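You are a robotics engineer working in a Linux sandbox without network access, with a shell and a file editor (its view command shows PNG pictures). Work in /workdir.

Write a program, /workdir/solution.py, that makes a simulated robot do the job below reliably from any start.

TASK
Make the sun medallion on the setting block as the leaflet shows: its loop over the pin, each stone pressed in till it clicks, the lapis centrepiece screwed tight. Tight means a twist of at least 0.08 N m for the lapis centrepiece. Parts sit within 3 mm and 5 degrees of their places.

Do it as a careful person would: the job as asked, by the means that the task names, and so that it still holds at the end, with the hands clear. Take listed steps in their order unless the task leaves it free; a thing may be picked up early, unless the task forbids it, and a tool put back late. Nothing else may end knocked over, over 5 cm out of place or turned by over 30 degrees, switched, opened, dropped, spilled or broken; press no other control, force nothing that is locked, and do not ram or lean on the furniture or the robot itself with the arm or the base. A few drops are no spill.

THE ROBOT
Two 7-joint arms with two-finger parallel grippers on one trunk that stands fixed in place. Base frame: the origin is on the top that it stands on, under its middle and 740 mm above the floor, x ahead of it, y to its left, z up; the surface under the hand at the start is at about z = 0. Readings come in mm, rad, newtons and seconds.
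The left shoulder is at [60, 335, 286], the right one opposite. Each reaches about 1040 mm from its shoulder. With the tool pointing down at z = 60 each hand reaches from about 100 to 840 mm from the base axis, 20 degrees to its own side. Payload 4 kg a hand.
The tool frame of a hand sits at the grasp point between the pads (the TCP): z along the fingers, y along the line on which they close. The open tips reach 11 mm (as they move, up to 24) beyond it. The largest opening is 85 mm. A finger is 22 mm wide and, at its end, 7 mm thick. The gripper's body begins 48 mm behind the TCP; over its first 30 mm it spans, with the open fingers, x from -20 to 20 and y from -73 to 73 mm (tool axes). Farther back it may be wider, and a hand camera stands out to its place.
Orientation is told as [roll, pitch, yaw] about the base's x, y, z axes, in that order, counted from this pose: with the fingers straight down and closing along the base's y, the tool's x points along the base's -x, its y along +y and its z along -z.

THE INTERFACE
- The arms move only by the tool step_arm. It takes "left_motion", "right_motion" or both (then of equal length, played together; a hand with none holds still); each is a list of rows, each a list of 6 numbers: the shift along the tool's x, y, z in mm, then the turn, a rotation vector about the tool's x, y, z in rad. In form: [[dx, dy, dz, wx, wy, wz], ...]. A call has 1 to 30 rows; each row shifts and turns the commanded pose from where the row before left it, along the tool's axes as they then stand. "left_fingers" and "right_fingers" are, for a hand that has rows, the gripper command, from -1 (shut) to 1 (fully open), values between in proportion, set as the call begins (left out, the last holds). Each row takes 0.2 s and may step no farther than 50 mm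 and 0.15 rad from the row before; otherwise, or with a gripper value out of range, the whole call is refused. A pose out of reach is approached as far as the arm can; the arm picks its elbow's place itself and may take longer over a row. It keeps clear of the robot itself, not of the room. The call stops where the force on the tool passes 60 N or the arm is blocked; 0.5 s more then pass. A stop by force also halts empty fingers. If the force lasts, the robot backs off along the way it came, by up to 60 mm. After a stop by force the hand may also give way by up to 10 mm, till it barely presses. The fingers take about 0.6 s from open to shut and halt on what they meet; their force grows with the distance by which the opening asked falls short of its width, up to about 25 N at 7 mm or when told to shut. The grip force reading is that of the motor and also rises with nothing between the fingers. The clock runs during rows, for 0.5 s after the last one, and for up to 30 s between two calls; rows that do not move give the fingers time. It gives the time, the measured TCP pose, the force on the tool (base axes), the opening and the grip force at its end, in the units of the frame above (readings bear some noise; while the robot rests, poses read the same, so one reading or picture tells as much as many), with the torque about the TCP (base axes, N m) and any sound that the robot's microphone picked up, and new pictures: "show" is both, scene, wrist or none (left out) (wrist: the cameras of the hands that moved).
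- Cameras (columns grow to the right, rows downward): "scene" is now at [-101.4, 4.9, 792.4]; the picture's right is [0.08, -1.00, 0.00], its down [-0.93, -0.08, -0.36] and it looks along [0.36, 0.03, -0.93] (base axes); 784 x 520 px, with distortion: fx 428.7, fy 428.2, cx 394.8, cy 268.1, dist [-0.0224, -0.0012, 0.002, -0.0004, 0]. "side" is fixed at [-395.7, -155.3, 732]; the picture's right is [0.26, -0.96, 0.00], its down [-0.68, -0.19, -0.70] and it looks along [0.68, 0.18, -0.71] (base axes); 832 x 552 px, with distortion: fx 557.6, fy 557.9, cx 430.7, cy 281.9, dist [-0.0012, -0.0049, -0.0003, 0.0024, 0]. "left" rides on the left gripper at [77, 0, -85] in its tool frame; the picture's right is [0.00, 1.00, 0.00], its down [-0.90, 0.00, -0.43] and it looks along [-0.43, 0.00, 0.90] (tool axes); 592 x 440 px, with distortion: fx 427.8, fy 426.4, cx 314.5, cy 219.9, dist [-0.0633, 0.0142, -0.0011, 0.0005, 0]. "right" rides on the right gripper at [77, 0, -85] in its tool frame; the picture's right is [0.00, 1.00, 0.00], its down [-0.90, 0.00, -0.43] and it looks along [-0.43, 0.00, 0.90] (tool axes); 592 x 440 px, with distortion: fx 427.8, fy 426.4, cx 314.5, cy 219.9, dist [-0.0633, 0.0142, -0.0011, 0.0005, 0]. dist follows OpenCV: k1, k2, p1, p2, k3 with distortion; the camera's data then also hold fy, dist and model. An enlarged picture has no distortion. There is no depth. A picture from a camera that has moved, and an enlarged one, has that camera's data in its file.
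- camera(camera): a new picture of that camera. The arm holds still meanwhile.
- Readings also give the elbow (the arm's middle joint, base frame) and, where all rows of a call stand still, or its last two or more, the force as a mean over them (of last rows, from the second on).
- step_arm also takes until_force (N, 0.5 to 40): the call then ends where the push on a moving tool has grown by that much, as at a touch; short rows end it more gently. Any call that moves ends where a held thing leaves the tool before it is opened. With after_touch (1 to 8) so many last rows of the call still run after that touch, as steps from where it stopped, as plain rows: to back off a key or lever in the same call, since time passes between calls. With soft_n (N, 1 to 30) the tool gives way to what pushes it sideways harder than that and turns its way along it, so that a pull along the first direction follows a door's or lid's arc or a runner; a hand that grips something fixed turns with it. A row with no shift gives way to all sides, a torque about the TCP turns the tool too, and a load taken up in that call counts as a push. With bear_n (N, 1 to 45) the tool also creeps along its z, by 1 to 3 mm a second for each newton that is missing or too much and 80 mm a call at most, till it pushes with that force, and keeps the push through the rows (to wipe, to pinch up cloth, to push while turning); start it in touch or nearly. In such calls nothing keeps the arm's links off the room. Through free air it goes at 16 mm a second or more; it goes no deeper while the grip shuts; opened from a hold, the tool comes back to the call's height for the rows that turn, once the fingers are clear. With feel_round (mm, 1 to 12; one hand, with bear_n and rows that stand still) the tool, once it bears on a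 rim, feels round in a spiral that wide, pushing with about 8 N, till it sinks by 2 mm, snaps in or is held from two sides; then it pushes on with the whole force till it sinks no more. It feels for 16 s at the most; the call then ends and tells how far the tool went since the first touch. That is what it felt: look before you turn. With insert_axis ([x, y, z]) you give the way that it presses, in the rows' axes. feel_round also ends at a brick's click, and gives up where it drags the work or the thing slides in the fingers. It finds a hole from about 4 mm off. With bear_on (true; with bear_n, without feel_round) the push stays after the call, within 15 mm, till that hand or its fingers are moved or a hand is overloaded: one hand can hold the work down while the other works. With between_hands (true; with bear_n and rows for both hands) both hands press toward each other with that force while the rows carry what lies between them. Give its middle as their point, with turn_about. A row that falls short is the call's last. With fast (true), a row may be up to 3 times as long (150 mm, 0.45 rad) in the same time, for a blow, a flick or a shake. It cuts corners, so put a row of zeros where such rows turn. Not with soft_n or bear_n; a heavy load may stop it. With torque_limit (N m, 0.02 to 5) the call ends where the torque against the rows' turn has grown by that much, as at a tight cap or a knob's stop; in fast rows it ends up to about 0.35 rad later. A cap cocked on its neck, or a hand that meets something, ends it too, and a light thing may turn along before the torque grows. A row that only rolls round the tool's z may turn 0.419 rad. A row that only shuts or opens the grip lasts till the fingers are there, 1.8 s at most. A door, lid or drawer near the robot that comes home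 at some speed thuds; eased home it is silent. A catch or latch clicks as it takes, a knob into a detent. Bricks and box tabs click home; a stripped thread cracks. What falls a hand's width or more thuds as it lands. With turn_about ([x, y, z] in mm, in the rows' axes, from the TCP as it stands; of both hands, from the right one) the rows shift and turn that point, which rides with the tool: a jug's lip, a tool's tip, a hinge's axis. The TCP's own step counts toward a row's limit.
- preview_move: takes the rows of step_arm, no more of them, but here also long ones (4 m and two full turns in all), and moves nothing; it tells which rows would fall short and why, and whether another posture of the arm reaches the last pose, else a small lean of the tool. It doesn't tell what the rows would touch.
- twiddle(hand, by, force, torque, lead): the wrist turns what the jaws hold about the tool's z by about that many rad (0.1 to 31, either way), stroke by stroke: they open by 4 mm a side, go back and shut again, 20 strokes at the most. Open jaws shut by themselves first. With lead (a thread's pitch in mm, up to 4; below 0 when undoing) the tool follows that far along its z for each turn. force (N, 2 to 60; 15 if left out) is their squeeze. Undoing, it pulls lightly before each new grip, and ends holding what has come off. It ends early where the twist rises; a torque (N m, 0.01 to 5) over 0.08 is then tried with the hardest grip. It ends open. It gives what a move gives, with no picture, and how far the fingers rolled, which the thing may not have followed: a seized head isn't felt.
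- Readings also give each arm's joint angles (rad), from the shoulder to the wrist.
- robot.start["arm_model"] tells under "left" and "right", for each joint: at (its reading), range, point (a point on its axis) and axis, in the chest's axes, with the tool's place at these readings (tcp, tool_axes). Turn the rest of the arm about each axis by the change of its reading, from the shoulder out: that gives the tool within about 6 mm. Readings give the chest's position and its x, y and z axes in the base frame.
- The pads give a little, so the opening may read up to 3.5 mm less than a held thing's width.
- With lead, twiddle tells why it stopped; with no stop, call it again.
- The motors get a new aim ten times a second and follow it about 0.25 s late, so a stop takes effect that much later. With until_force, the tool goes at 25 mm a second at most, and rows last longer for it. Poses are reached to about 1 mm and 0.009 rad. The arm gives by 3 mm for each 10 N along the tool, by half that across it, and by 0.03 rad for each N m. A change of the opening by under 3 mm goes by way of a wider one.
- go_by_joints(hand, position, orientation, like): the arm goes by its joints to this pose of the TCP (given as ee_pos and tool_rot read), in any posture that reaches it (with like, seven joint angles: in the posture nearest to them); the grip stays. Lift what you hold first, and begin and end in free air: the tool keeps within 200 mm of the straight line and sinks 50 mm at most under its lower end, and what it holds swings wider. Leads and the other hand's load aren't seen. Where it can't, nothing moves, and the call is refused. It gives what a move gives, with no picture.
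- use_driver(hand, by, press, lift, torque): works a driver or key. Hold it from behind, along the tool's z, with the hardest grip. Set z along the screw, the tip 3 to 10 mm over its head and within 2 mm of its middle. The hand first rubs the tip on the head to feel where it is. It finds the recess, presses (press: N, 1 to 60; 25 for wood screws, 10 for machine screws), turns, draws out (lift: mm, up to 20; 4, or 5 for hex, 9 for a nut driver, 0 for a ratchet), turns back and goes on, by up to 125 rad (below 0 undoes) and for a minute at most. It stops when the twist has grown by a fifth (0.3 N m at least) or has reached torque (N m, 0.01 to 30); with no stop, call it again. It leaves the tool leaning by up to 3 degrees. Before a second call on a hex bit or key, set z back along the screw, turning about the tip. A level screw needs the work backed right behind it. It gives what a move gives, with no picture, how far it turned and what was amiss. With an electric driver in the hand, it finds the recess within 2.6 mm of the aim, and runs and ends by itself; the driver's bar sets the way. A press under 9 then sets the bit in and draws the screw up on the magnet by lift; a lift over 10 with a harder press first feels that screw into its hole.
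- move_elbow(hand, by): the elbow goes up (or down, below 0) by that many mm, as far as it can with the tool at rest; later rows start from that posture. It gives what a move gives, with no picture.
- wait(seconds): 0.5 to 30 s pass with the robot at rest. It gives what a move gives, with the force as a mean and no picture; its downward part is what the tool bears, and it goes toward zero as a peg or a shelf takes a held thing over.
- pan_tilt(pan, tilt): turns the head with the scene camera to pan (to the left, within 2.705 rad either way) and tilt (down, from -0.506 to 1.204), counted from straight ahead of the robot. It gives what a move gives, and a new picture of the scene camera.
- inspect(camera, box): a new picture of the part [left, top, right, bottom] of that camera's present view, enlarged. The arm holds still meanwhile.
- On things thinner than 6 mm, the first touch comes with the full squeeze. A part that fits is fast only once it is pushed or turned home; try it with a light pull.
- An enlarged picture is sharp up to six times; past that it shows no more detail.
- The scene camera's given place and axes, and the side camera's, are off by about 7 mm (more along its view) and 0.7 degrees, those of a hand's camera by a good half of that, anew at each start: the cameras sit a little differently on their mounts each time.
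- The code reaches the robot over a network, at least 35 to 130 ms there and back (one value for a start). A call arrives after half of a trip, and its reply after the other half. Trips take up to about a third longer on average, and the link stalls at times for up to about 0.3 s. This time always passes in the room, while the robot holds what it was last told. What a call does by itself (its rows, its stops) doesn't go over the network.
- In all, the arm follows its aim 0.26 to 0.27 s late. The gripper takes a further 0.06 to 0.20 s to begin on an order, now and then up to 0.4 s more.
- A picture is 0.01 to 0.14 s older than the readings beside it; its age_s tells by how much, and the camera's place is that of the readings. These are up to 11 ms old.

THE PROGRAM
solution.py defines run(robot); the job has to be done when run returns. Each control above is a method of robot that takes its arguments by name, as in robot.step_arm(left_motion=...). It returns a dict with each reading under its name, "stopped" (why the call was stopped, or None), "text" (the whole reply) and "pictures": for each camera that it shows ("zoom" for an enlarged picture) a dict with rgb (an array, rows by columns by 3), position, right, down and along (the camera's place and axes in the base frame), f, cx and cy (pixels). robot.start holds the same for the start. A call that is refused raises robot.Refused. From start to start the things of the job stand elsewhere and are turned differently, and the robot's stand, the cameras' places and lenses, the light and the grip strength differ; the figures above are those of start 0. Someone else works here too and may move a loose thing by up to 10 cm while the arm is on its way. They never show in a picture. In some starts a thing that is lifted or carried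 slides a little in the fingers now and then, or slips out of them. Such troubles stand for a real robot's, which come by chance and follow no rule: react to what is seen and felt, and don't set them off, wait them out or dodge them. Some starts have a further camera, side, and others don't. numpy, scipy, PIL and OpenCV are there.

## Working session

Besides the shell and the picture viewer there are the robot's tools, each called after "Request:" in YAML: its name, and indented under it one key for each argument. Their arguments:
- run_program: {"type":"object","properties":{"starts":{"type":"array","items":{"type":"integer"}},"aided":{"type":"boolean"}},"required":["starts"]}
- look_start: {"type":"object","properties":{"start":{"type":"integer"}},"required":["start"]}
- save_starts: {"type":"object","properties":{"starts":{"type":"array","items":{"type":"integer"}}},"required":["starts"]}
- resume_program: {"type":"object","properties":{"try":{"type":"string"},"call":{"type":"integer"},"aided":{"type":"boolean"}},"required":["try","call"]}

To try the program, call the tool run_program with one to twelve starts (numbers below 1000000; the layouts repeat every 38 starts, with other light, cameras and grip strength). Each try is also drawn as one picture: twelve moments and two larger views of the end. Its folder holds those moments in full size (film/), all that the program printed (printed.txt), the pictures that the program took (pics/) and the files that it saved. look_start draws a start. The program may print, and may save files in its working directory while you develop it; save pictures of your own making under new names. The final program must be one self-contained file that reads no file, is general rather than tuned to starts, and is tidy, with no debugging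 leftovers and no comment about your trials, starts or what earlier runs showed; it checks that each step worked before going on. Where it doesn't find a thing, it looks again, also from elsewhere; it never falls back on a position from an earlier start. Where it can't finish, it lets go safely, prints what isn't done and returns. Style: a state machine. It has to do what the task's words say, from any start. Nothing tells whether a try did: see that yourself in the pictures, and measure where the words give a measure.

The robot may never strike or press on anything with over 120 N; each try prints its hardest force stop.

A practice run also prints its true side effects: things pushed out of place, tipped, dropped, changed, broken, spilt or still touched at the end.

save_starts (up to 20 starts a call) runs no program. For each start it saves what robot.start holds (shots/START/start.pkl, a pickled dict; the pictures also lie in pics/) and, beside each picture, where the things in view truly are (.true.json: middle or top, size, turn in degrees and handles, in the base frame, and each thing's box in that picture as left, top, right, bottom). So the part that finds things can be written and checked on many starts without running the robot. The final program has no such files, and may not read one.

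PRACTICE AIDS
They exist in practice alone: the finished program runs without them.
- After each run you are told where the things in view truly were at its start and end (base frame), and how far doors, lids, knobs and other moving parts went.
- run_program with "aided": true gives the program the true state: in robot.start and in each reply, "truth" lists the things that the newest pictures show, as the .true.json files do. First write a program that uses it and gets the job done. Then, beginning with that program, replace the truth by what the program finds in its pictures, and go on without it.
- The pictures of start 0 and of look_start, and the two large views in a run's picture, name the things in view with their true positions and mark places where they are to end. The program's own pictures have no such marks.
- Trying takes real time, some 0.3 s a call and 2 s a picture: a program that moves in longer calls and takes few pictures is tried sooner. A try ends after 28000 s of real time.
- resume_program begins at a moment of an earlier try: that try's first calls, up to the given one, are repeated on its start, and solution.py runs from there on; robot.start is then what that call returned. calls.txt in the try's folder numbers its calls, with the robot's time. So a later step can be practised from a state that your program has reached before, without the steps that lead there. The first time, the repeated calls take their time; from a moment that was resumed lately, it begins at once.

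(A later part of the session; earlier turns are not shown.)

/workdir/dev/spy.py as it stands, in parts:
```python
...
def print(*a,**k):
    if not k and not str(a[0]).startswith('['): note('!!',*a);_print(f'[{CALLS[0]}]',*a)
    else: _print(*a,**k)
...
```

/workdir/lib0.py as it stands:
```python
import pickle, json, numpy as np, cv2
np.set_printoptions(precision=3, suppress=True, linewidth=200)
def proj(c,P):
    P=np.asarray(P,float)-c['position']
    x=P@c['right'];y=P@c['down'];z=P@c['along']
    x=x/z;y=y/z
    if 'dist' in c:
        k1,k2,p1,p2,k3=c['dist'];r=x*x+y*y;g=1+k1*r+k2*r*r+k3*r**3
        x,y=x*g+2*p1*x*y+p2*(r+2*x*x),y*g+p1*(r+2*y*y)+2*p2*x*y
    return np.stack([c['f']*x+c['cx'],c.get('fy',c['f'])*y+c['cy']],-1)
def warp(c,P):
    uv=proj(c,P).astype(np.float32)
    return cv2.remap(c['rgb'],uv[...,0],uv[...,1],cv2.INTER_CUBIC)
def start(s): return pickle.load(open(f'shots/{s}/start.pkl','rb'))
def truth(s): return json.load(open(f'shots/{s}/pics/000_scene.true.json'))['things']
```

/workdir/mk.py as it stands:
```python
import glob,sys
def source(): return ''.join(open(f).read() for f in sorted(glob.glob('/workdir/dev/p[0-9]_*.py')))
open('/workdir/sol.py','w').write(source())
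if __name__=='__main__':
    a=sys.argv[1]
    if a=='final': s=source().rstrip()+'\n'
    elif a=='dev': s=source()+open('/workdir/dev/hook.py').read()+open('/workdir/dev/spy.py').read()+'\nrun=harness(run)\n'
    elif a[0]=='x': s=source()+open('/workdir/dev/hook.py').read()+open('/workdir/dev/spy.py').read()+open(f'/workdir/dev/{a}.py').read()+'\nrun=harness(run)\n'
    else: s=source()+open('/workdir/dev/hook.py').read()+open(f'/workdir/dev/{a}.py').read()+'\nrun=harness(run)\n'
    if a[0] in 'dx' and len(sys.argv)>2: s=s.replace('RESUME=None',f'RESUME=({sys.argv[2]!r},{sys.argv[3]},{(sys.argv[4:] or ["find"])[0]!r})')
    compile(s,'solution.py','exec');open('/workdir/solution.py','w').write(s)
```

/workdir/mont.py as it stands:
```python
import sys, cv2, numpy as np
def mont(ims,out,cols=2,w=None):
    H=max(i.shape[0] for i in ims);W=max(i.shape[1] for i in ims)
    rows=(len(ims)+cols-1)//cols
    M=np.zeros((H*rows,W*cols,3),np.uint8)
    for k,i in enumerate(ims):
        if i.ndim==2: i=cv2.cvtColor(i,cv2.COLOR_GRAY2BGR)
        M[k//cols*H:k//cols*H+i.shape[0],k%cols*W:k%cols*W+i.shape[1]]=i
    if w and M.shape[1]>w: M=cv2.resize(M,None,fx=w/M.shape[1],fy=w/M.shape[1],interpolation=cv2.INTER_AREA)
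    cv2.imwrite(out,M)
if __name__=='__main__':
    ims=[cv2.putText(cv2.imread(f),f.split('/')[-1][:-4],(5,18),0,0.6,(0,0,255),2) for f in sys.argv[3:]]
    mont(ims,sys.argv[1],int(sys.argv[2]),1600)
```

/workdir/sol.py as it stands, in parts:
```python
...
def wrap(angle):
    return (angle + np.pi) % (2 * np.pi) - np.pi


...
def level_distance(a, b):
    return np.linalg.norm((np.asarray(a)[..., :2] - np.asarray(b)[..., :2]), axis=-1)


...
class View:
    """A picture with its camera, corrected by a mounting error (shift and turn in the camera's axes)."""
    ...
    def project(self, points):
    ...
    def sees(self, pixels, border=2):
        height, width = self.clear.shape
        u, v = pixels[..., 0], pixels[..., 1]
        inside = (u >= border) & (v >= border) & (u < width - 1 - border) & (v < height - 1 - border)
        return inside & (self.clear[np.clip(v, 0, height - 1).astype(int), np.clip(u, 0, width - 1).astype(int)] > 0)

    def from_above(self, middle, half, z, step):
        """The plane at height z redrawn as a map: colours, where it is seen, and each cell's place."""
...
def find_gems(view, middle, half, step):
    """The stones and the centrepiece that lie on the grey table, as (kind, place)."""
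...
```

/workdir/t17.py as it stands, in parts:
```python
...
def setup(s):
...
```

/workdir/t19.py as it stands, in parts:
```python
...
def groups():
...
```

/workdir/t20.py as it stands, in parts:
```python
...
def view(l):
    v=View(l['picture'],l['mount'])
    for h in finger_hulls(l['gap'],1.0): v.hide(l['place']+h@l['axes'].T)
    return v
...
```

```bash
cd /workdir && sed -n 331,660p dev/p6_job.py; cat dev/hook.py dev/spy.py dev/x1.py tr.sh lg.py
```

```text
            return True
        view = self.hand.look()
        place, merit = fit_gem(view, part.kind, part.place, (4.0, 4.0))
        if merit < 1.25 or kind_at(view, place + (part.top - 3) * UP, 0.6 * part.radius) != part.kind:
            return False
        part.place = place
        return True

    def holds(self, part):
        return abs(self.hand.gap - part.width + 0.5) < 2.5

    def grasp(self):
        """Goes down to the part, looks once more from just above it, grips it and lifts it."""
        hand, part, grip = self.hand, self.part, self.grip
        hand.go(grip.place + (part.top + 4) * grip.back, gap=grip.gap, rest=2)
        expected = part.place
        if not self.measure_loose(part):
            hand.go(grip.place + HOVER * grip.back)
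            self.forget(part)
            self.last_seen = part.place
            raise Trouble(f"the {part.kind} isn't where it was")
        place = grip.place + part.place - expected
        if level_distance(place, grip.place) > 1.5:
            hand.go(place + (part.top + 4) * grip.back)
        if hand.lower(place, 4.0) and hand.place[2] > place[2] + 2:
            raise Trouble(f"the fingers met something on the way to the {part.kind}")
        hand.set_gap(0.0)
        self.room.loose.remove(part)
        if not self.holds(part):
            self.last_seen = part.place
            hand.set_gap(grip.gap)
            raise Trouble(f"the fingers didn't close on the {part.kind}")
        self.hold(part, part.place, part.axes)
        away = np.zeros(3)
        if part.kind == "plate":
            away = 10 * radial(np.arctan2(*(part.place - self.room.block)[1::-1]))
            hand.go(place + 24 * grip.back, step=8.0)
        hand.go(place + HOVER * grip.back + away, step=14.0)
        self.check_hold()
        if part.kind == "plate":
            return self.lay_plate
        return self.put_down if abs(grip.axes[2, 0]) > 0.05 else self.carry_gem

    def hold(self, part, place, axes):
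        """Notes that the hand holds a part which now has this pose."""
        hand = self.hand
        part.place, part.axes = hand.axes.T @ (place - hand.place), hand.axes.T @ axes
        self.held, hand.load = part, placed(part.balls(), part.place[None], part.axes[None])[0]

    def held_pose(self):
        return self.hand.place + self.hand.axes @ self.held.place, self.hand.axes @ self.held.axes

    def check_hold(self):
        if not self.holds(self.held):
            raise Trouble(f"the {self.held.kind} left the fingers")

    def release(self):
        """Notes that the held part stays where it is; gives it, with its pose in the base frame."""
        part = self.held
        part.place, part.axes = self.held_pose()
        self.held, self.hand.load = None, np.zeros((0, 4))
        return part

    def let_go(self, spare):
        """Opens the fingers a little and gives the part."""
        part = self.release()
        self.hand.set_gap(part.width + spare)
        return part

    def put_down(self):
        """Sets the held part upright on a free spot of the table near the block."""
        hand, part, room = self.hand, self.held, self.room
        spots = np.concatenate([at_height(room.block, 0.0) + (r + part.radius) * radial(YAWS) for r in (115, 150, 190)])
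        free = room.clearance(np.c_[spots + 5 * UP, np.full(len(spots), part.radius)][:, None])
        spots = spots[(free > 30) & (spots[:, 0] > 120 + part.radius) & ((room.leaflet.foot - spots) @ room.leaflet.back > 90)]
        axes = np.array([turn(yaw) @ part.axes.T for yaw in YAWS[::2] for _ in spots]).reshape(-1, 3, 3)
        places = np.tile(spots, (len(YAWS[::2]), 1)) - axes @ part.place
        joints, clear = hand.try_poses(places, axes, [HOVER, 0], part.width + 11, None, True) if len(spots) else ([], [0])
        if np.max(clear) < 5:
            raise Hopeless(f"there is no free spot for the {part.kind}")
        best = np.argmax(np.where(clear < 5, -np.inf, np.minimum(clear, 20) / 10 - hand.effort(joints)))
        hand.travel(places[best] + HOVER * UP, axes[best], joints[best], HOVER)
        hand.go(places[best] + 12 * UP)
        self.check_hold()
        hand.lower(places[best] - 8 * UP, 3.0)
        self.let_go(11)
        part.place, part.axes, part.doubt = at_height(part.place, 0.0), np.eye(3), 6.0
        room.loose.append(part)
        hand.go(hand.aim + HOVER * UP)
        return self.find

    # ------------------------------------------------------------------------ the leaflet's steps

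    def step_done(self):
        self.steps.pop(0)
        self.setbacks = 0
        return self.find if self.steps else self.inspect

    def measure_held_plate(self):
        self.check_hold()
        place, axes, fit = fit_plate(self.hand.look(), *self.held_pose(), True, (6.0, 3.0, 1.5, 0.8, 0.6))
        if fit < 0.4:
            raise Trouble("the plate in the hand isn't seen clearly")
        self.hold(self.held, place, axes)

    def plate_grip(self, height):
        """The tool's pose that brings the held plate this high over its place on the block."""
        axes = turn(self.room.block_turn) @ self.held.axes.T
        return self.room.block + height * UP - axes @ self.held.place, axes

    def lay_plate(self):
        """Lowers the plate onto the block with its loop over the pin."""
        hand, room = self.hand, self.room
        place, axes = self.plate_grip(28)
        joints, clear = hand.try_poses(place, axes, [0])
        if clear[0] < 0:
            raise Trouble("the plate can't be brought over the block in this grip")
        hand.travel(place, axes, joints[0], 28)
        hand.settle()
        for _ in range(4):
            self.measure_held_plate()
            hand.go(*self.plate_grip(12), step=5.0, rest=1)
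            self.check_hold()
            hand.lower(self.plate_grip(-5)[0], 4.0)
            self.measure_held_plate()
            place, axes = self.held_pose()
            if place[2] < BLOCK_TOP + 1.5 and axes[2, 2] > np.cos(0.04):
                break
            hand.go(hand.aim + 14 * UP, step=5.0, rest=2)
        else:
            raise Trouble("the plate doesn't go down over the pins")
        room.plate = self.let_go(11)
        room.plate.place, room.plate.axes = at_height(place, BLOCK_TOP), turn(np.arctan2(axes[1, 0], axes[0, 0]))
        hand.go(hand.aim + 40 * UP, step=10.0, rest=1)
        if not self.measure_medallion(hand.look()):
            room.plate, self.last_seen = None, room.block
            raise Trouble("the plate doesn't lie in its place")
        return self.step_done()

    def measure_medallion(self, view):
        """Measures the plate on the block, where it has a little play; tells whether it is in its place."""
        room = self.room
        place, axes, fit = fit_plate(view, room.plate.place, room.plate.axes, False, (2.5, 1.2, 0.7))
        twist = wrap(np.arctan2(axes[1, 0], axes[0, 0]) - room.block_turn)
        if fit < 0.35 or level_distance(place, room.block) > 2.8 or abs(twist) > np.radians(4.5):
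            return False
        room.plate.place, room.plate.axes = place, axes
        return True

    def seat_axes(self, seat):
        """Upright tool axes for working at a seat: the fingers close toward the plate's middle, clear of its neighbours."""
        bearing = np.arctan2(*(seat - self.room.plate.place)[1::-1])
        return np.array([tool_axes(bearing + side + nudge) for side in (-np.pi / 2, np.pi / 2) for nudge in (0, -0.13, 0.13)])

    def carry_gem(self):
        """Brings the held gem over its place, with the fingers turned clear of what is already there."""
        hand, gem = self.hand, self.held
        lapis = gem.kind == "lapis"
        goal = self.target()[0] + lapis * (THREAD_START - HUB_TOP) * UP
        axes = np.array([tool_axes(yaw) for yaw in YAWS]) if lapis else self.seat_axes(goal)
        places = goal - axes @ gem.place
        lift = BLOCK_TOP + STUD_TOP + 14 - goal[2]
        joints, clear = hand.try_poses(places, axes, [lift, 0], gem.width + 6, self.room.plate)
        if lapis:
            worth = np.where(clear > 0, -np.abs(joints[:, 6] + hand.arm.side), -np.inf)
        else:
            worth = np.minimum(clear, 5) - hand.effort(joints) / 2
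        best = np.argmax(worth)
        if clear[best] < -2:
            raise Trouble(f"the {hand.name} hand has no room to set the {gem.kind}")
        hand.travel(places[best] + lift * UP, axes[best], joints[best], lift)
        self.check_hold()
        return self.start_thread if lapis else self.press_stone

    def misfit(self):
        """Looks at the held gem and its place in one picture; gives the level shift that brings it there."""
        hand, gem = self.hand, self.held
        self.check_hold()
        view = hand.look()
        if not self.measure_medallion(view):
            raise Trouble("the plate isn't seen in its place")
        view.clear[:] = 255
        foot, _ = fit_gem(view, gem.kind, self.held_pose()[0], (4.0, 0.8), hand.axes.T[:2])
        self.hold(gem, foot, np.eye(3))
        return at_height(self.target()[0] - foot, 0.0)

    def foot_height(self):
        return self.held_pose()[0][2] - BLOCK_TOP

    def over_target(self, height):
        """The TCP's place that brings the held gem's foot this high over the block, above its place."""
        return at_height(self.target()[0], BLOCK_TOP + height) - self.hand.aim_axes @ self.held.place

    def press_stone(self):
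        """Lines the stone up with its cup and presses it in till it clicks."""
        hand = self.hand
        hand.go(self.over_target(SEAT_RIM + 5), step=8.0, rest=2)
        aim = hand.place + self.misfit()
        hand.heard("snap")
        for _ in range(5):
            if level_distance(aim, hand.aim) > 0.7:
                hand.go(at_height(aim, self.over_target(SEAT_RIM + 3)[2]), rest=1)
            hand.lower(at_height(aim, self.over_target(SEAT_FLOOR - 6)[2]), 6.0)
            if "snap" not in hand.sounds and self.foot_height() < SEAT_RIM - 2:
                hand.lower(hand.aim - 9 * UP, 14.0)
            if hand.heard("snap"):
                break
            aim = aim + self.misfit()
            hand.go(hand.aim + 4 * UP)
        else:
            raise Trouble(f"the {self.kind} doesn't click into its cup")
        stone = self.let_go(6)
        stone.place = self.target()[0]
        self.room.fitted.append(stone)
        hand.go(hand.aim + 32 * UP, step=11.0)
        return self.step_done()

    def start_thread(self):
        """Sets the lapis on the stud, gives it a first turn and tries it with a light pull."""
        hand = self.hand
        hand.go(self.over_target(STUD_TOP + 5), step=8.0, rest=2)
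        aim = hand.place + self.misfit()
        for _ in range(5):
            hand.go(at_height(aim, self.over_target(STUD_TOP + 3)[2]), rest=1)
            hand.lower(at_height(aim, self.over_target(HUB_TOP)[2]), 4.0)
            shift = self.misfit()
            if np.linalg.norm(shift) < 0.9:
                break
            aim = aim + shift
            hand.go(hand.aim + 4 * UP)
        else:
            raise Trouble("the lapis doesn't go onto the stud")
        hand.go(hand.aim - 0.7 * UP)
        self.turned = 0.0
        self.room.fitted.append(self.release())
        self.twiddle(2 * np.pi, 1.0)
        return self.tighten

    def twiddle(self, by, lead):
        """Turns the lapis stroke by stroke; tells whether it came to take the torque."""
        hand = self.hand
        reply = self.robot.twiddle(hand=hand.name, by=by, force=20.0, torque=TIGHT_TORQUE, lead=lead)
        hand.read(reply)
        hand.aim, hand.aim_axes = hand.place, hand.axes
        self.turned += reply["fingers rolled"]
        return bool(hand.stopped) and "torque asked" in hand.stopped

    def tighten(self):
        """Screws the lapis down till it takes the torque, with the fingertips above the stones."""
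        hand = self.hand
        for _ in range(3):
            hand.move(at_height(self.room.plate.place, BLOCK_TOP + SEAT_FLOOR + 16.5 + tip_reach(28)), rest=2)
            if self.twiddle(20.0, 0.2):
                hand.go(hand.aim + 45 * UP, step=11.0)
                return self.step_done()
        raise Hopeless("the lapis doesn't come tight")

    def inspect(self):
        """Looks the finished medallion over and folds the arms away."""
        hand = self.hand
        hand.set_gap(FULL_GAP)
        view = hand.look()
        faults = [] if self.measure_medallion(view) else ["the plate isn't seen in its place"]
        faults += [f"a {gem.kind} isn't seen in its place" for gem in self.room.fitted
                   if kind_at(view, gem.place + (gem.top - 3) * UP, 4.0) != gem.kind]
        print("Not confirmed: " + "; ".join(faults) if faults else "The medallion is finished.")
        return self.withdraw

    def withdraw(self):
        try:
            for hand in self.hands:
                hand.park()
        except Trouble as trouble:
            print(f"An arm stays over the table: {trouble}")
        return None

    # ------------------------------------------------------------------------ when things go wrong

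    def rise(self):
        """Draws the hand back to where it is clear of everything on the table."""
        hand = self.hand
        if hand.place[2] < 110:
            back = -hand.aim_axes[:, 2] if self.held is None and hand.place[2] < 70 else UP
            hand.move(hand.aim + back * min(HOVER, (115 - hand.place[2]) / back[2]), step=10.0)

    def recover(self):
        """Gets the hand clear, empty, and takes the present step up again."""
        hand = self.hand
        if not all(hand.calibrated for hand in self.hands):
            return self.survey if self.room.block_turn is None else self.calibrate
        if not self.steps:
            return self.withdraw
        if self.kind == "lapis" and len(self.room.fitted) > len(SEATS):
            return self.tighten
        if self.held is not None:
            hand.set_gap(0.0)
            if not self.holds(self.held):
                self.last_seen = self.held_pose()[0]
                self.held, hand.load = None, np.zeros((0, 4))
        self.rise()
        return self.find if self.held is None else self.put_down

    def give_up(self):
        """Sets down what is held, gets the hands clear and tells what isn't done."""
        try:
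            self.rise()
            if self.held is not None and self.holds(self.held):
                self.put_down()
        except (Trouble, Hopeless, self.robot.Refused):
            self.hand.move(at_height(self.hand.aim, 15.0), step=6.0, until_force=3.0)
            if self.held is not None:
                self.let_go(11)
            self.rise()
        print("Not done: " + ", ".join(kind for kind, _ in self.steps))
        return self.withdraw


def run(robot):
    Job(robot).work()

# ======== development harness (not part of the final program)
import pickle, sys, time, traceback, re
np.set_printoptions(precision=2, suppress=True, linewidth=200)
LOG=[];TRACE=[];CALLS=[0]
_vi=View.__init__
def _init(self,picture,*a,**k):
    _vi(self,picture,*a,**k);self.picture=picture
View.__init__=_init
_look=Hand.look
def _lk(self,*a,**k):
    v=_look(self,*a,**k)
    p=dict(v.picture);p['rgb']=cv2.imencode('.png',p['rgb'])[1]
    LOG.append(dict(tag=sys._getframe(1).f_code.co_name,call=CALLS[0],hand=self.name,place=self.place,axes=self.axes,gap=self.gap,picture=p,mount=self.mount.copy(),calibrated=self.calibrated,truth=Proxy.truth))
    note('   pic',len(LOG)-1,LOG[-1]['tag'])
    return v
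Hand.look=_lk
def note(*a):
    TRACE.append(f'[{CALLS[0]}] '+' '.join(f'{x:.2f}' if isinstance(x,(float,np.floating)) else str(x) for x in a))
def say(*a):
    note(*a);print(TRACE[-1])
class Proxy:
    truth=None
    def __init__(s,r): s.r=r;s.start=r.start;s.Refused=r.Refused;Proxy.truth=r.start.get('truth');s.t=0
    def __getattr__(s,n):
        f=getattr(s.r,n)
        def g(**k):
            CALLS[0]+=1
            try: st=f(**k)
            except s.Refused as e: note(n,'REFUSED',e);raise
            if st.get('truth'): Proxy.truth=st['truth']
            h=k.get('hand') or ('left' if 'left_motion' in k else 'right' if 'right_motion' in k else None)
            if h and h+'_ee_pos' in st:
                s.t=st['time_s']
                ex=[l for l in st['text'].split('\n') if l and not re.match(r'(time_s|(left|right)_(ee_pos|tool_rot|force|mean force|wrist_torque|finger_gap|finger_force|joint angles|elbow)|(left|right) joints allow[^:]*|chest position|chest axes|head pan, tilt): [-0-9., \[\]]*$',l) and l!=st['stopped']]
                o={a:b for a,b in k.items() if a not in('hand','position','orientation','like','left_motion','right_motion')}
                note(f"  {n[:5]} {h[0]} t{st['time_s']} p{st[h+'_ee_pos']} r{st[h+'_tool_rot']} F{st[h+'_force']} T{st[h+'_wrist_torque']} g{st[h+'_finger_gap']}/{st[h+'_finger_force']} q7 {st[h+'_joint angles'][6]}"+(f" {st[h+'_joint angles']} el{st[h+'_elbow']}" if n=='twiddle' else ''),o or '',(st['stopped'] or '').replace('the force on the tool changed by as much as was asked; the commanded pose now lies on the row\'s line, as far along as the tool got','touch'),ex or '')
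            return st
        return g
def dump():
    pickle.dump(LOG,open('log.pkl','wb'));open('trace.txt','w').write('\n'.join(TRACE)+'\n')
def harness(f):
    def run(robot):
        t0=time.time();p=Proxy(robot)
        try: f(p)
        except Exception: traceback.print_exc(file=sys.stdout)
        finally: dump();print(f'calls {CALLS[0]} pics {len(LOG)} sim {p.t} real {time.time()-t0:.0f} cpu {time.process_time():.0f}')
    return run
def keep(name,room,*hands,**more):
    pickle.dump(dict(room={k:((v.foot,v.facing) if k=='leaflet' else v) for k,v in room.__dict__.items()},hands={h.name:dict(mount=h.mount,calibrated=h.calibrated,parked=h.parked,aim=h.aim,aim_axes=h.aim_axes,load=h.load) for h in hands},more=more),open(f'{name}.pkl','wb'));say('kept',name,'at call',CALLS[0])
def pair(robot,room):
    L,R=Hand(robot,'left',room),Hand(robot,'right',room);L.other,R.other=R,L;return L,R
def restore(robot,path,first):
    d=pickle.load(open(path,'rb'));room=Room();room.__dict__.update(d['room']);room.leaflet=Leaflet(*room.leaflet)
    st=pickle.load(open(first,'rb'));pics=st['pictures'];st.update(robot.start);st['pictures']=pics;robot.start=st
    L,R=pair(robot,room)
    for h in(L,R): h.__dict__.update(d['hands'][h.name])
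    return room,L,R,d['more']
def _spy(name):
    f=getattr(Job,name)
    def g(self,*a,**k):
        note('==',name,self.steps[0] if self.steps else '')
        if name in('find','inspect'): snap(self)
        return f(self,*a,**k)
    g.__name__=name;setattr(Job,name,g)
def snap(job):
    import io
    class P(pickle.Pickler):
        def persistent_id(s,o): return 'robot' if o is job.robot else None
    b=io.BytesIO();P(b).dump(_plain(job,{}));open(f'job{CALLS[0]}.pkl','wb').write(b.getvalue())
def _plain(o,memo):
    if isinstance(o,(Job,Hand,Room,Part,Leaflet,Grip,Arm)):
        if id(o) not in memo:
            d=memo[id(o)]={'__class':type(o).__name__};d.update({k:_plain(v,memo) for k,v in o.__dict__.items() if k!='survey'})
        return memo[id(o)]
    if isinstance(o,list): return [_plain(v,memo) for v in o]
    return o
def _rich(o,memo):
    if isinstance(o,dict) and '__class' in o:
        if id(o) not in memo:
            x=memo[id(o)]=object.__new__(globals()[o['__class']]);x.__dict__.update({k:_rich(v,memo) for k,v in o.items() if k!='__class'})
        return memo[id(o)]
    if isinstance(o,list): return [_rich(v,memo) for v in o]
    return o
for _n in 'survey calibrate find approach grasp put_down lay_plate carry_gem press_stone start_thread tighten inspect recover give_up peer_at look_from_head set_upright press_home'.split():
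    if hasattr(Job,_n): _spy(_n)
def _f(x):
    if isinstance(x,np.ndarray) and x.shape==(3,3): return np.degrees(Rotation.from_matrix(x).as_euler('xyz'))
    if isinstance(x,(tuple,list)): return '('+' '.join(str(_f(y)) for y in x)+')'
    if isinstance(x,(float,np.floating)): return round(float(x),3)
    if isinstance(x,Grip): return f'{x.hand.name} {x.place} {_f(x.axes@TOOL_DOWN)} gap {x.gap}'
    return x
def _tell(name,cls=None):
    f=getattr(cls,name) if cls else globals()[name]
    def g(*a,**k):
        r=f(*a,**k);note('     >',name,_f(r));return r
    if cls: setattr(cls,name,g)
    else: globals()[name]=g
for _n in 'find_block find_plate find_gems fit_plate fit_mount find_pins fit_gem kind_at'.split(): _tell(_n)
for _n in 'choose_grip misfit foot_height'.split(): _tell(_n,Job)
_hv=Job.head_view
def _headv(self,picture,*a,**k):
    p=dict(picture);p['rgb']=cv2.imencode('.png',p['rgb'])[1];LOG.append(dict(tag='head',call=CALLS[0],hand='scene',place=np.zeros(3),picture=p));note('   pic',len(LOG)-1,'head');return _hv(self,picture,*a,**k)
Job.head_view=_headv
_print=print
def print(*a,**k):
    if not k and not str(a[0]).startswith('['): note('!!',*a);_print(f'[{CALLS[0]}]',*a)
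    else: _print(*a,**k)
RESUME=None
if RESUME:
    def run(robot):
        folder,call,state=RESUME
        class U(pickle.Unpickler):
            def persistent_load(s,i): return robot
        job=_rich(U(open(f'/workdir/runs/{folder}/job{call}.pkl','rb')).load(),{});CALLS[0]=call
        fresh=pickle.load(open(f'/workdir/runs/{folder}/first.pkl','rb'));robot.start=fresh
        new=Job(robot)
        for o,n in [(job,new),(job.room,new.room)]+list(zip(job.hands,new.hands)):
            for k,v in n.__dict__.items(): o.__dict__.setdefault(k,v)
        job.survey=getattr(job,state);job.work()
else:
    _run=run
    def run(robot):
        pickle.dump(dict(robot.start),open('first.pkl','wb'));_run(robot)
def shoot(job,P,kind,h):
    A=h.aim_axes;r=32 if kind=='lapis' else 24
    for dy,z in((0,109),(70,109),(-70,109),(0,60 if kind=='lapis' else 52)):
        pl=at_height(P,z+(P[2]>30)*50)+dy*A[:,1];q,c=h.try_poses(pl,A,[0])
        if c[0]<6: continue
        try: h.travel(pl,A,q[0])
        except NoWay: continue
        h.settle()
        if (dy,z)==(0,109): h.look();LOG[-1]['tag']='full';LOG[-1]['gem']=(kind,P)
        h.look(P,r);LOG[-1]['gem']=(kind,P)
    h.go(h.aim+50*UP)
def drops(job):
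    rng=np.random.default_rng(int(job.room.block[0]*10))
    for kind in ('howlite','howlite','lapis','carnelian','amethyst','turquoise','howlite','lapis'):
        try:
            job.steps=[(kind,22.5)];job.room.plate=Part('plate',job.room.block,0.)
            c=[p for p in job.candidates() if p.sightings>1 or p.doubt>5]
            if not c: continue
            st=job.find
            while st.__name__ in('find','approach','grasp'): st=st()
            h=job.hand;job.room.plate=None
            h.go(at_height(h.aim,rng.uniform(100,130)))
            yaw=np.arctan2(-h.aim_axes[0,1],h.aim_axes[1,1])
            for lean in (rng.uniform(0.7,1.15),0.5,0.2):
                A=tool_axes(yaw,lean);q,c=h.try_poses(h.aim,A,[0])
                if c[0]>15: break
            h.travel(h.aim,A,q[0]);at=job.held_pose()[0];job.let_go(20);h.settle()
            job.peer_at(at_height(at,0));h=job.hand
            T=[t for t in Proxy.truth if t['name'].startswith(kind)];P=np.array(min(T,key=lambda t:level_distance(t['centre'],at))['centre'])
            say('dropped',kind,'lean',lean,'from',at,'to',P,'rolled',level_distance(P,at))
            job.room.loose=[p for p in job.room.loose if level_distance(p.place,P)>12]
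            shoot(job,P,kind,h)
            if P[2]<7.6 or 9.6<P[2]<10.4 and kind=='lapis': job.room.loose.append(Part(kind,at_height(P,0),2.))
        except Exception as e: say('fail',kind,repr(e));job.rise()
def run(robot):
    job=Job(robot);pickle.dump(dict(robot.start),open('first.pkl','wb'));st=job.survey
    while st.__name__!='find': st=st()
    drops(job)
#!/bin/bash
# tr.sh RUN [from-call] [to-call]
r=${1%%:*};s=${1##*:}; [ "$r" = "$1" ] && s="*"; f=$(ls -d /workdir/runs/$(printf %03d $r)_start$s)
awk -v a=${2:-0} -v b=${3:-99999} '{n=substr($1,2)+0; if(n>=a&&n<=b) print}' $f/trace.txt | sed -E "s/T\[[^]]*\] //; s/\{'(left|right)_fingers': (-?[0-9.]{1,4})[0-9]*\}/fing \2/; s/ +/ /g" | cut -c1-${W:-250}
import pickle,cv2,sys,glob,numpy as np
from mont import mont
def load(r):
    r,s=(str(r)+':*').split(':')[:2];f=glob.glob(f'/workdir/runs/{int(r):03d}_start{s}/log.pkl')[0];L=pickle.load(open(f,'rb'))
    for l in L:
        if l['picture']['rgb'].ndim<3: l['picture']['rgb']=cv2.imdecode(l['picture']['rgb'],1)
    return L
if __name__=='__main__':
    L=load(sys.argv[1]);idx=[int(a) for a in sys.argv[3:]] or range(len(L))
    mont([cv2.putText(L[i]['picture']['rgb'][:,:,::-1].copy(),f"{i} {L[i]['tag']} z{L[i]['place'][2]:.0f}",(5,18),0,0.6,(0,0,255),2) for i in idx],'v/a.png',int(sys.argv[2]),1700)
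```

```bash
cd /workdir && cat t19.py t20.py t17.py; ls runs | tail -30; nproc; free -g | head -2
```

```text
import lg,cv2,numpy as np,pickle
from mont import mont
def groups():
    G=[]
    for s in (5,6,7,8):
        L=lg.load(f'19:{s}')
        for l in L:
            if 'gem' not in l: continue
            kind,P=l['gem']
            if not G or G[-1]['s']!=s or not np.array_equal(G[-1]['P'],P) or l['tag']=='full': G.append(dict(s=s,kind=kind,P=P,full=None,z=[]))
            if l['tag']=='full': G[-1]['full']=l
            else: G[-1]['z'].append(l)
    for g in G:
        l=g['z'][-1];T=[t for t in l['truth'] if t['name'].startswith(g['kind'])]
        g['t']=min(T,key=lambda t:np.hypot(*(np.array(t['centre'])-g['P'])[:2]))
    return G
if __name__=='__main__':
    G=groups();ims=[]
    for i,g in enumerate(G):
        print(i,g['s'],g['kind'],g['P'],g['t']['centre'],g['t']['tilt'],g['t']['foot_top_z'],len(g['z']))
        for l in (g['z'][0],g['z'][-1]):
            im=l['picture']['rgb'][:,:,::-1];h,w=im.shape[:2];im=cv2.resize(im[:,(w-h)//2:(w+h)//2],(200,200),interpolation=cv2.INTER_AREA)
            ims.append(cv2.putText(im,f"{i} t{g['t']['tilt']}",(3,14),0,0.5,(0,0,255),1))
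    print(l['picture']['rgb'].shape)
    mont(ims,'v/a.png',8,1600)
import mk,time,sys
from sol import *
from t19 import groups,mont
np.set_printoptions(precision=2,suppress=True,linewidth=200)
def view(l):
    v=View(l['picture'],l['mount'])
    for h in finger_hulls(l['gap'],1.0): v.hide(l['place']+h@l['axes'].T)
    return v
def draw(v,kind,m,a,txt):
    im=v.rgb[:,:,::-1].copy();S=GemShape(v,kind,m,a)
    for p in S.edges: cv2.circle(im,tuple(np.int32(np.round(p))),2,(0,255,0),-1)
    c=np.int32(v.project(m));r=int(1.7*gem_profile(kind)[2,0]*v.focal[0]/np.linalg.norm(m-v.origin))
    im=cv2.resize(cv2.getRectSubPix(im,(2*r,2*r),tuple(map(float,c))),(200,200),interpolation=cv2.INTER_AREA)
    return cv2.putText(im,txt,(3,14),0,0.5,(0,0,255),1)
if __name__=='__main__':
  G=groups();ims=[];rng=np.random.default_rng(0)
  for i,g in enumerate(G):
    V=[view(l) for l in g['z']];near=g['P']+np.r_[rng.uniform(-4,4,2),0];o=f"{i} {g['kind'][:4]} t{g['t']['tilt']}";t0=time.time()
    for sel in ([0],[-1],[0,1][:len(V)]):
        m,a,sc,k=pose_gem([V[j] for j in sel],g['kind'],near,True)
        o+=f" | {(m-g['P'])[:2]} {np.degrees(np.arccos(a[2])):.0f}@{np.degrees(np.arctan2(a[1],a[0])):.0f} {sc:.2f} {k[:4]}"
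        if sel==[0]: ims.append(draw(V[0],g['kind'],m,a,str(i)))
    print(o,f'{time.time()-t0:.1f}s')
  mont(ims,'v/a.png',7,1400)
import mk,time
from sol import *
from lib0 import start,truth
from t11 import Fake
np.set_printoptions(precision=1,suppress=True,linewidth=200)
def setup(s):
    d=start(s);T=truth(s);r=Fake(d);job=Job(r);room=job.room
    tl=T[-1];f=np.radians(tl['yaw']+90);room.leaflet=Leaflet(np.array(tl['centre'])-radial(f)*96.5,f)
    v=View(d['pictures']['scene']);B=find_block(v,np.array([300,0.]),420)
    G=find_gems(v,np.array([200,0.]),560,1.5);off=[]
    for t in T[1:-1]:
        off+=[p[:2]-t['centre'][:2] for k,p in G if t['name'].startswith(k) and level_distance(p,t['centre'])<45]
    room.block=at_height(B[:2]-np.median(off,0),46);room.block_turn=f
    room.loose=[Part(t['name'].split()[0],at_height(t['centre'],0),1.) for t in T[1:-1]]
    p=Part('plate',at_height(T[0]['centre'],0),1.);p.axes=turn(np.radians(T[0]['yaw']+90));room.loose.append(p)
    for h in job.hands[::-1]: h.park();h.calibrated=True
    return job
if __name__=='__main__':
  for s in range(38):
    job=setup(s);room=job.room;out='';t0=time.time()
    while job.steps:
        p=job.candidates()[0];g=job.choose_grip(p)
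        if g is None: out+=f' NONE:{p.kind[:3]}{p.place[:2]}'
        else:
            lean=np.degrees(np.arcsin(abs(g.axes[2,0])));out+=f" {g.hand.name[0]}"+(f"{lean:.0f}{p.place[:2]}" if lean>1 else '')+('t' if g.gap-p.width<7 else '')+('s' if abs((p.place-g.place)@g.axes[:,0])>4 and lean<1 else '')
            h=job.hand=g.hand;h.gap=g.gap
            try:
                h.travel(g.place+80*g.back,g.axes,g.joints,80)
                if p.kind!='plate':
                    room.loose.remove(p);h.place,h.axes=g.place,g.axes;h.gap=p.width;job.hold(p,p.place,p.axes);job.check_hold=lambda:None
                    if lean>1: p.place=np.array([0,0,29.]);p.axes=TOOL_DOWN
                    h.robot.st[h.name+'_finger_gap']=p.width
                    job.carry_gem()
            except Trouble as e: out+=f'<{e}>'
            h.load=np.zeros((0,4))
        if p in room.loose: room.loose.remove(p)
        p.place,p.axes=job.target()
        if p.kind=='plate': room.plate=p
        else: room.fitted.append(p)
        job.steps.pop(0)
    print(s,out,f'{time.time()-t0:.1f}s',flush=True)
003_start1
004_start10
005_start10
006_start10
007_start10
008_start10
009_start10
010_start10
011_start10
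012_start10
013_start10
014_start10
015_start10
016_start10
017_start1
017_start2
017_start3
017_start4
018_start2
019_start5
019_start6
019_start7
019_start8
2
               total        used        free      shared  buff/cache   available
Mem:               3           0           3           0           0           3
```

```bash
cd /workdir && python3 t20.py 2>&1 | tail -32
```

```text
0 howl t0 | [ 0.3  -0.75] 0@0 0.69 howl | [ 1.1  -3.73] 90@96 0.19 howl | [ 0.3  -0.75] 0@0 0.49 howl 2.5s
1 howl t90 | [-0.69 -0.45] 90@-152 0.65 howl | [  0.33 -11.94] 90@-12 0.09 howl | [-0.98 -0.45] 90@-152 0.58 howl 2.4s
2 lapi t134 | [-0.18 -0.41] 132@-166 0.54 lapi | [ 0.11 -0.41] 132@-166 0.55 howl | [-0.18 -0.41] 132@-166 0.50 lapi 2.2s
3 carn t0 | [ 0.27 -0.27] 0@0 0.96 carn | [ 0.56 -0.56] 0@0 0.90 carn | [-0.24  0.02] 0@0 0.93 carn 2.2s
4 amet t90 | [-0.74  0.57] 90@140 0.84 amet | [-0.74  0.28] 90@140 0.82 amet | [-0.45  0.28] 90@140 0.82 amet 2.3s
5 turq t90 | [0.35 0.31] 90@112 0.92 turq | [0.93 0.31] 90@108 1.02 turq | [0.35 0.31] 90@112 0.85 turq 2.2s
6 howl t0 | [-0.92  0.27] 180@0 0.53 howl | [ 0.17 -0.53] 0@0 0.49 howl | [ 0.46 -0.24] 0@0 0.55 howl 2.0s
7 howl t0 | [-0.56 -0.19] 180@0 0.69 howl | [1.04 0.9 ] 0@0 0.67 howl | [0.53 0.61] 0@0 0.59 howl 2.1s
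8 howl t0 | [-0.8   0.62] 180@0 0.75 howl | [1.02 0.33] 0@0 0.70 howl | [0.73 0.91] 0@0 0.63 howl 2.1s
9 lapi t0 | [0.58 0.4 ] 0@0 0.78 lapi | [ 0.8 -0.4] 0@0 0.81 lapi | [0.22 0.47] 0@0 0.82 lapi 2.1s
10 carn t180 | [ 0.23 -0.1 ] 180@0 0.85 carn | [ 0.23 -0.1 ] 180@0 0.86 carn | [ 0.23 -0.1 ] 180@0 0.76 carn 2.0s
11 amet t0 | [0.78 0.38] 0@0 0.92 amet | [1.36 0.09] 0@0 1.02 amet | [1.07 0.09] 0@0 0.90 amet 2.1s
12 turq t90 | [-0.17  0.16] 90@-96 0.83 turq | [-0.17  0.16] 90@-96 0.83 turq | [-0.17  0.16] 90@-96 0.83 turq 1.6s
13 howl t0 | [-1.33 -0.15] 180@0 0.66 howl | [0.78 0.65] 0@0 0.62 howl | [-0.09  0.36] 0@0 0.59 howl 2.0s
14 lapi t0 | [1.19 0.91] 0@0 0.81 lapi | [1.19 0.91] 0@0 0.81 lapi | [1.19 0.91] 0@0 0.81 lapi 1.6s
15 howl t90 | [-0.09 -0.6 ] 90@72 0.54 howl | [-0.09 -0.6 ] 90@72 0.56 howl | [-0.09 -0.6 ] 90@72 0.52 howl 2.0s
16 howl t0 | [ 0.28 -0.34] 0@0 0.66 howl | [ 0.28 -0.05] 0@0 0.63 howl | [ 0.28 -0.34] 0@0 0.59 howl 2.1s
17 carn t180 | [ 0.71 -0.72] 180@0 0.64 carn | [ 0.49 -0.72] 180@0 0.65 carn | [ 0.71 -1.01] 180@0 0.62 carn 2.0s
18 amet t0 | [ 1.49 -0.37] 0@0 0.94 amet | [ 0.98 -0.08] 0@0 0.92 amet | [ 1.49 -0.37] 0@0 0.92 amet 2.2s
19 turq t0 | [ 0.78 -0.05] 0@0 0.94 turq | [ 0.78 -0.34] 0@0 0.95 turq | [ 0.2  -0.05] 0@0 0.92 turq 2.3s
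20 howl t0 | [0.86 0.68] 180@0 0.75 howl | [0.86 0.17] 0@0 0.70 howl | [ 0.86 -0.12] 0@0 0.51 howl 2.4s
21 lapi t0 | [0.24 1.1 ] 0@0 0.88 lapi | [0.24 1.1 ] 0@0 0.88 lapi | [0.24 1.1 ] 0@0 0.88 lapi 1.9s
22 carn t180 | [ 0.44 -0.3 ] 180@0 0.83 carn | [ 0.44 -0.3 ] 180@0 0.77 carn | [ 0.44 -0.37] 180@0 0.71 carn 2.7s
23 amet t90 | [ 0.51 -0.03] 90@-20 0.78 amet | [ 0.51 -0.03] 90@-20 0.84 amet | [ 0.51 -0.03] 90@-20 0.72 amet 3.2s
24 turq t130 | [-0.42  0.55] 132@68 0.73 turq | [-0.64  0.26] 132@68 0.83 turq | [-0.42  0.55] 132@76 0.68 turq 2.4s
```

```bash
cd /workdir && cat > t22.py <<'EOF'
import mk
from sol import *
from t19 import groups,mont
from t20 import view
np.set_printoptions(precision=1,suppress=True,linewidth=200)
G=groups();ims=[]
for i,g in enumerate(G):
    if g['t']['tilt']<5 or g['full'] is None: continue
    v=view(g['full']);P=g['P']
    F=[(k,round(float(level_distance(p,P)),1)) for k,p in find_gems(v,P,130,1.0) if level_distance(p,P)<25]
    print(i,g['kind'],g['t']['tilt'],F)
    c,s,_=v.from_above(P,45,9.,0.4);ims.append(cv2.putText(c[:,:,::-1].copy(),f"{i} {g['kind'][:4]} {g['t']['tilt']}",(3,14),0,0.5,(0,0,255),1))
mont(ims,'v/a.png',6,1360)
EOF
python3 t22.py
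```

```text
1 howlite 90 [('howlite', 2.6)]
2 lapis 134 [('howlite', 11.4)]
4 amethyst 90 [('amethyst', 2.5)]
5 turquoise 90 [('turquoise', 1.3)]
10 carnelian 180 [('howlite', 2.1)]
15 howlite 90 [('howlite', 1.8)]
17 carnelian 180 [('howlite', 3.1)]
22 carnelian 180 [('howlite', 3.0)]
23 amethyst 90 [('amethyst', 3.3)]
24 turquoise 130 []
```

View /workdir/v/a.png

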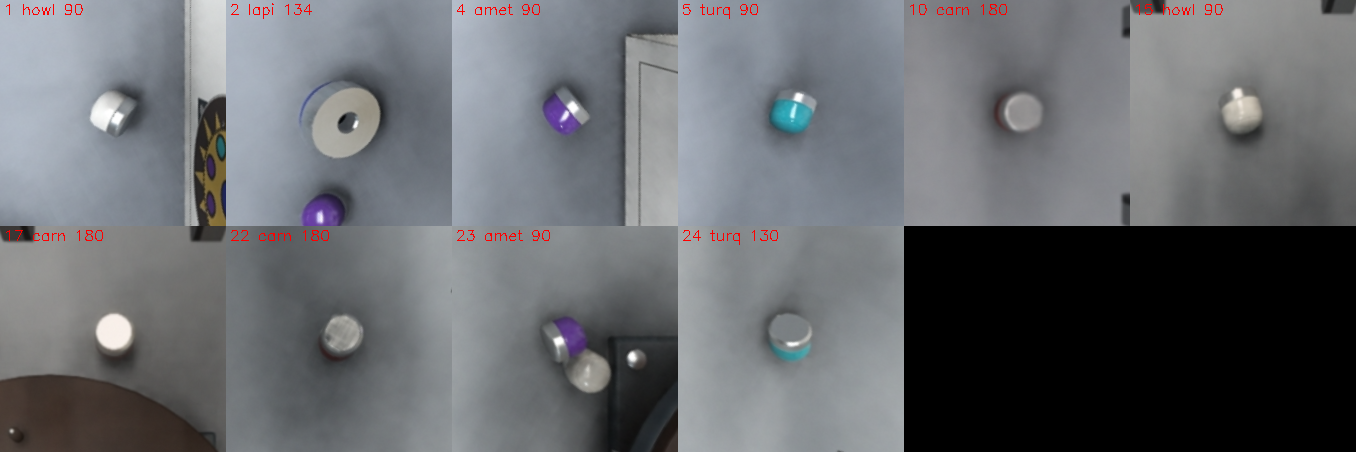

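```bash
cd /workdir && cat > t23.py <<'EOF'
from t19 import *
G=groups();ims=[]
for i in (0,1,2,4,15,24):
    l=G[i]['z'][-1];im=l['picture']['rgb'][:,:,::-1].copy();ims.append(cv2.putText(im,f"{i} z{l['place'][2]:.0f} gap{l['gap']}",(3,24),0,0.9,(0,0,255),2))
mont(ims,'v/a.png',6,1500)
EOF
python3 t23.py; (time python3 t17.py) 2>&1 | cut -c1-220
```

```text
0  r l<the right arm can't be folded away> l<the right arm can't be folded away> l<the right arm can't be folded away> l20[-111.  -10.]<the right arm can't be folded away> l<the right arm can't be folded away> l11[ 154. 
1  l l l l r r r l l r 0.9s
2  l l l l l l r r r r 0.7s
3  l l l l l r ls l l11[  46. -231.] l 0.8s
4  r11[266. 386.] l l11[92. 42.] l l l l l l r 1.2s
5  r r r r r l l l l l 1.0s
6  r11[255. 420.] r r r r l11[  81. -231.] l r r r 1.2s
7  l l r r r r r ls l l 0.9s
8  r r r r rs r r r r l11[278. 454.] 1.0s
9  l r r r r r r r r r 0.9s
10  l lts l l l l l l l l 0.9s
11  r r r r r r r l ls l 0.9s
12  r r r l l l l r l r 1.0s
13  r r r l l l l ls l l 0.8s
14  l l l ls l l l l l r 1.0s
15  r ls l ls l l l l l11[ 157. -380.] l 1.0s
16  l rs r r r l l l l r 1.0s
17  r11[217. 376.] l l l l l<the left hand has no room to set the turquoise> l r r r11[ 73. 238.] 1.4s
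18  l l l l l l11[ 142. -257.] r r r r 1.3s
19  r r r r r l NONE:tur[ 294. -105.] l l l 1.6s
20  l11[265. 461.] l l r rs r l l<the left hand has no room to set the amethyst> l r 1.4s
21  r l l l11[ 91. -43.] l l l r l r11[-65.  64.] 1.7s
22  l r r l l ls r r r r 1.0s
23  r r r r r r r r r r 0.9s
24  l11[233. 440.] r r11[88. 33.] r r r l l l r 2.0s
25  r r r r r l11[ 126. -291.] r11[398. -42.] l l l 1.8s
26  r r r r ls l l l r r 1.9s
27  r l r r rs NONE:tur[296.  41.] r r r r 2.1s
28  r r r l l l r r r r 1.0s
29  r r r l l l l l l l 0.9s
30  r r r r rs r r r r r 1.0s
31  l r r r rs r r l l ls 1.5s
32  r r r r r l lts l lts l 1.4s
33  l l l l l l l l r r 1.0s
34  r11[263. 375.] r r r r l<the left hand has no room to set the turquoise> l NONE:ame[215. 207.] l r 1.9s
35  r r11[ -94. -126.] r11[237.  30.] l l l l ls l l 3.2s
36  l l l l l r r r r r 0.9s
37  l r r l l rs r r r r11[223. 398.] 0.9s

real	1m45.286s
user	1m39.706s
sys	0m5.560s
```

View /workdir/v/a.png

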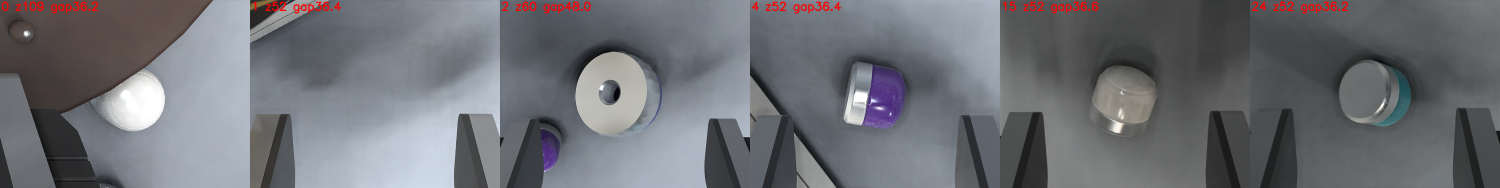

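```bash
cd /workdir && cat > t24.py <<'EOF'
from t17 import *
from mont import mont
ims=[]
for s,P in((19,[294,-105]),(27,[296,41]),(34,[215,207])):
    job=setup(s);room=job.room;P=np.r_[P,0.]
    d=P-room.block;print(s,'r',level_distance(P,room.block),'bearing rel',np.degrees(wrap(np.arctan2(d[1],d[0])-room.block_turn)),'leaflet',(room.leaflet.foot-P)@room.leaflet.back,'near',sorted(round(float(level_distance(p.place,P))) for p in room.loose)[1:3],room.block)
    for cam in('scene','side','left','right'):
        pic=start(s)['pictures'].get(cam)
        if pic is None: continue
        v=View(pic);px=v.project(P)
        if not v.sees(px,10): continue
        r=int(110*v.focal[0]/np.linalg.norm(P-v.origin));im=cv2.resize(cv2.getRectSubPix(v.rgb[:,:,::-1].copy(),(2*r,2*r),tuple(map(float,px))),(380,380),interpolation=cv2.INTER_CUBIC)
        ims.append(cv2.putText(im,f'{s} {cam}',(3,14),0,0.5,(0,0,255),1))
mont(ims,'v/a.png',4,1520)
EOF
python3 t24.py
```

```text
19 r 77.73406367025152 bearing rel -119.63302863801897 leaflet 155.60350925265243 near [72, 79] [331.2 -36.8  46. ]
27 r 79.71835255167207 bearing rel -118.12671942811987 leaflet 147.5 near [78, 85] [333.6 111.3  46. ]
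34 r 81.90730124621906 bearing rel 147.470152709589 leaflet 159.6653783090523 near [36, 77] [283.3 161.8  46. ]
```

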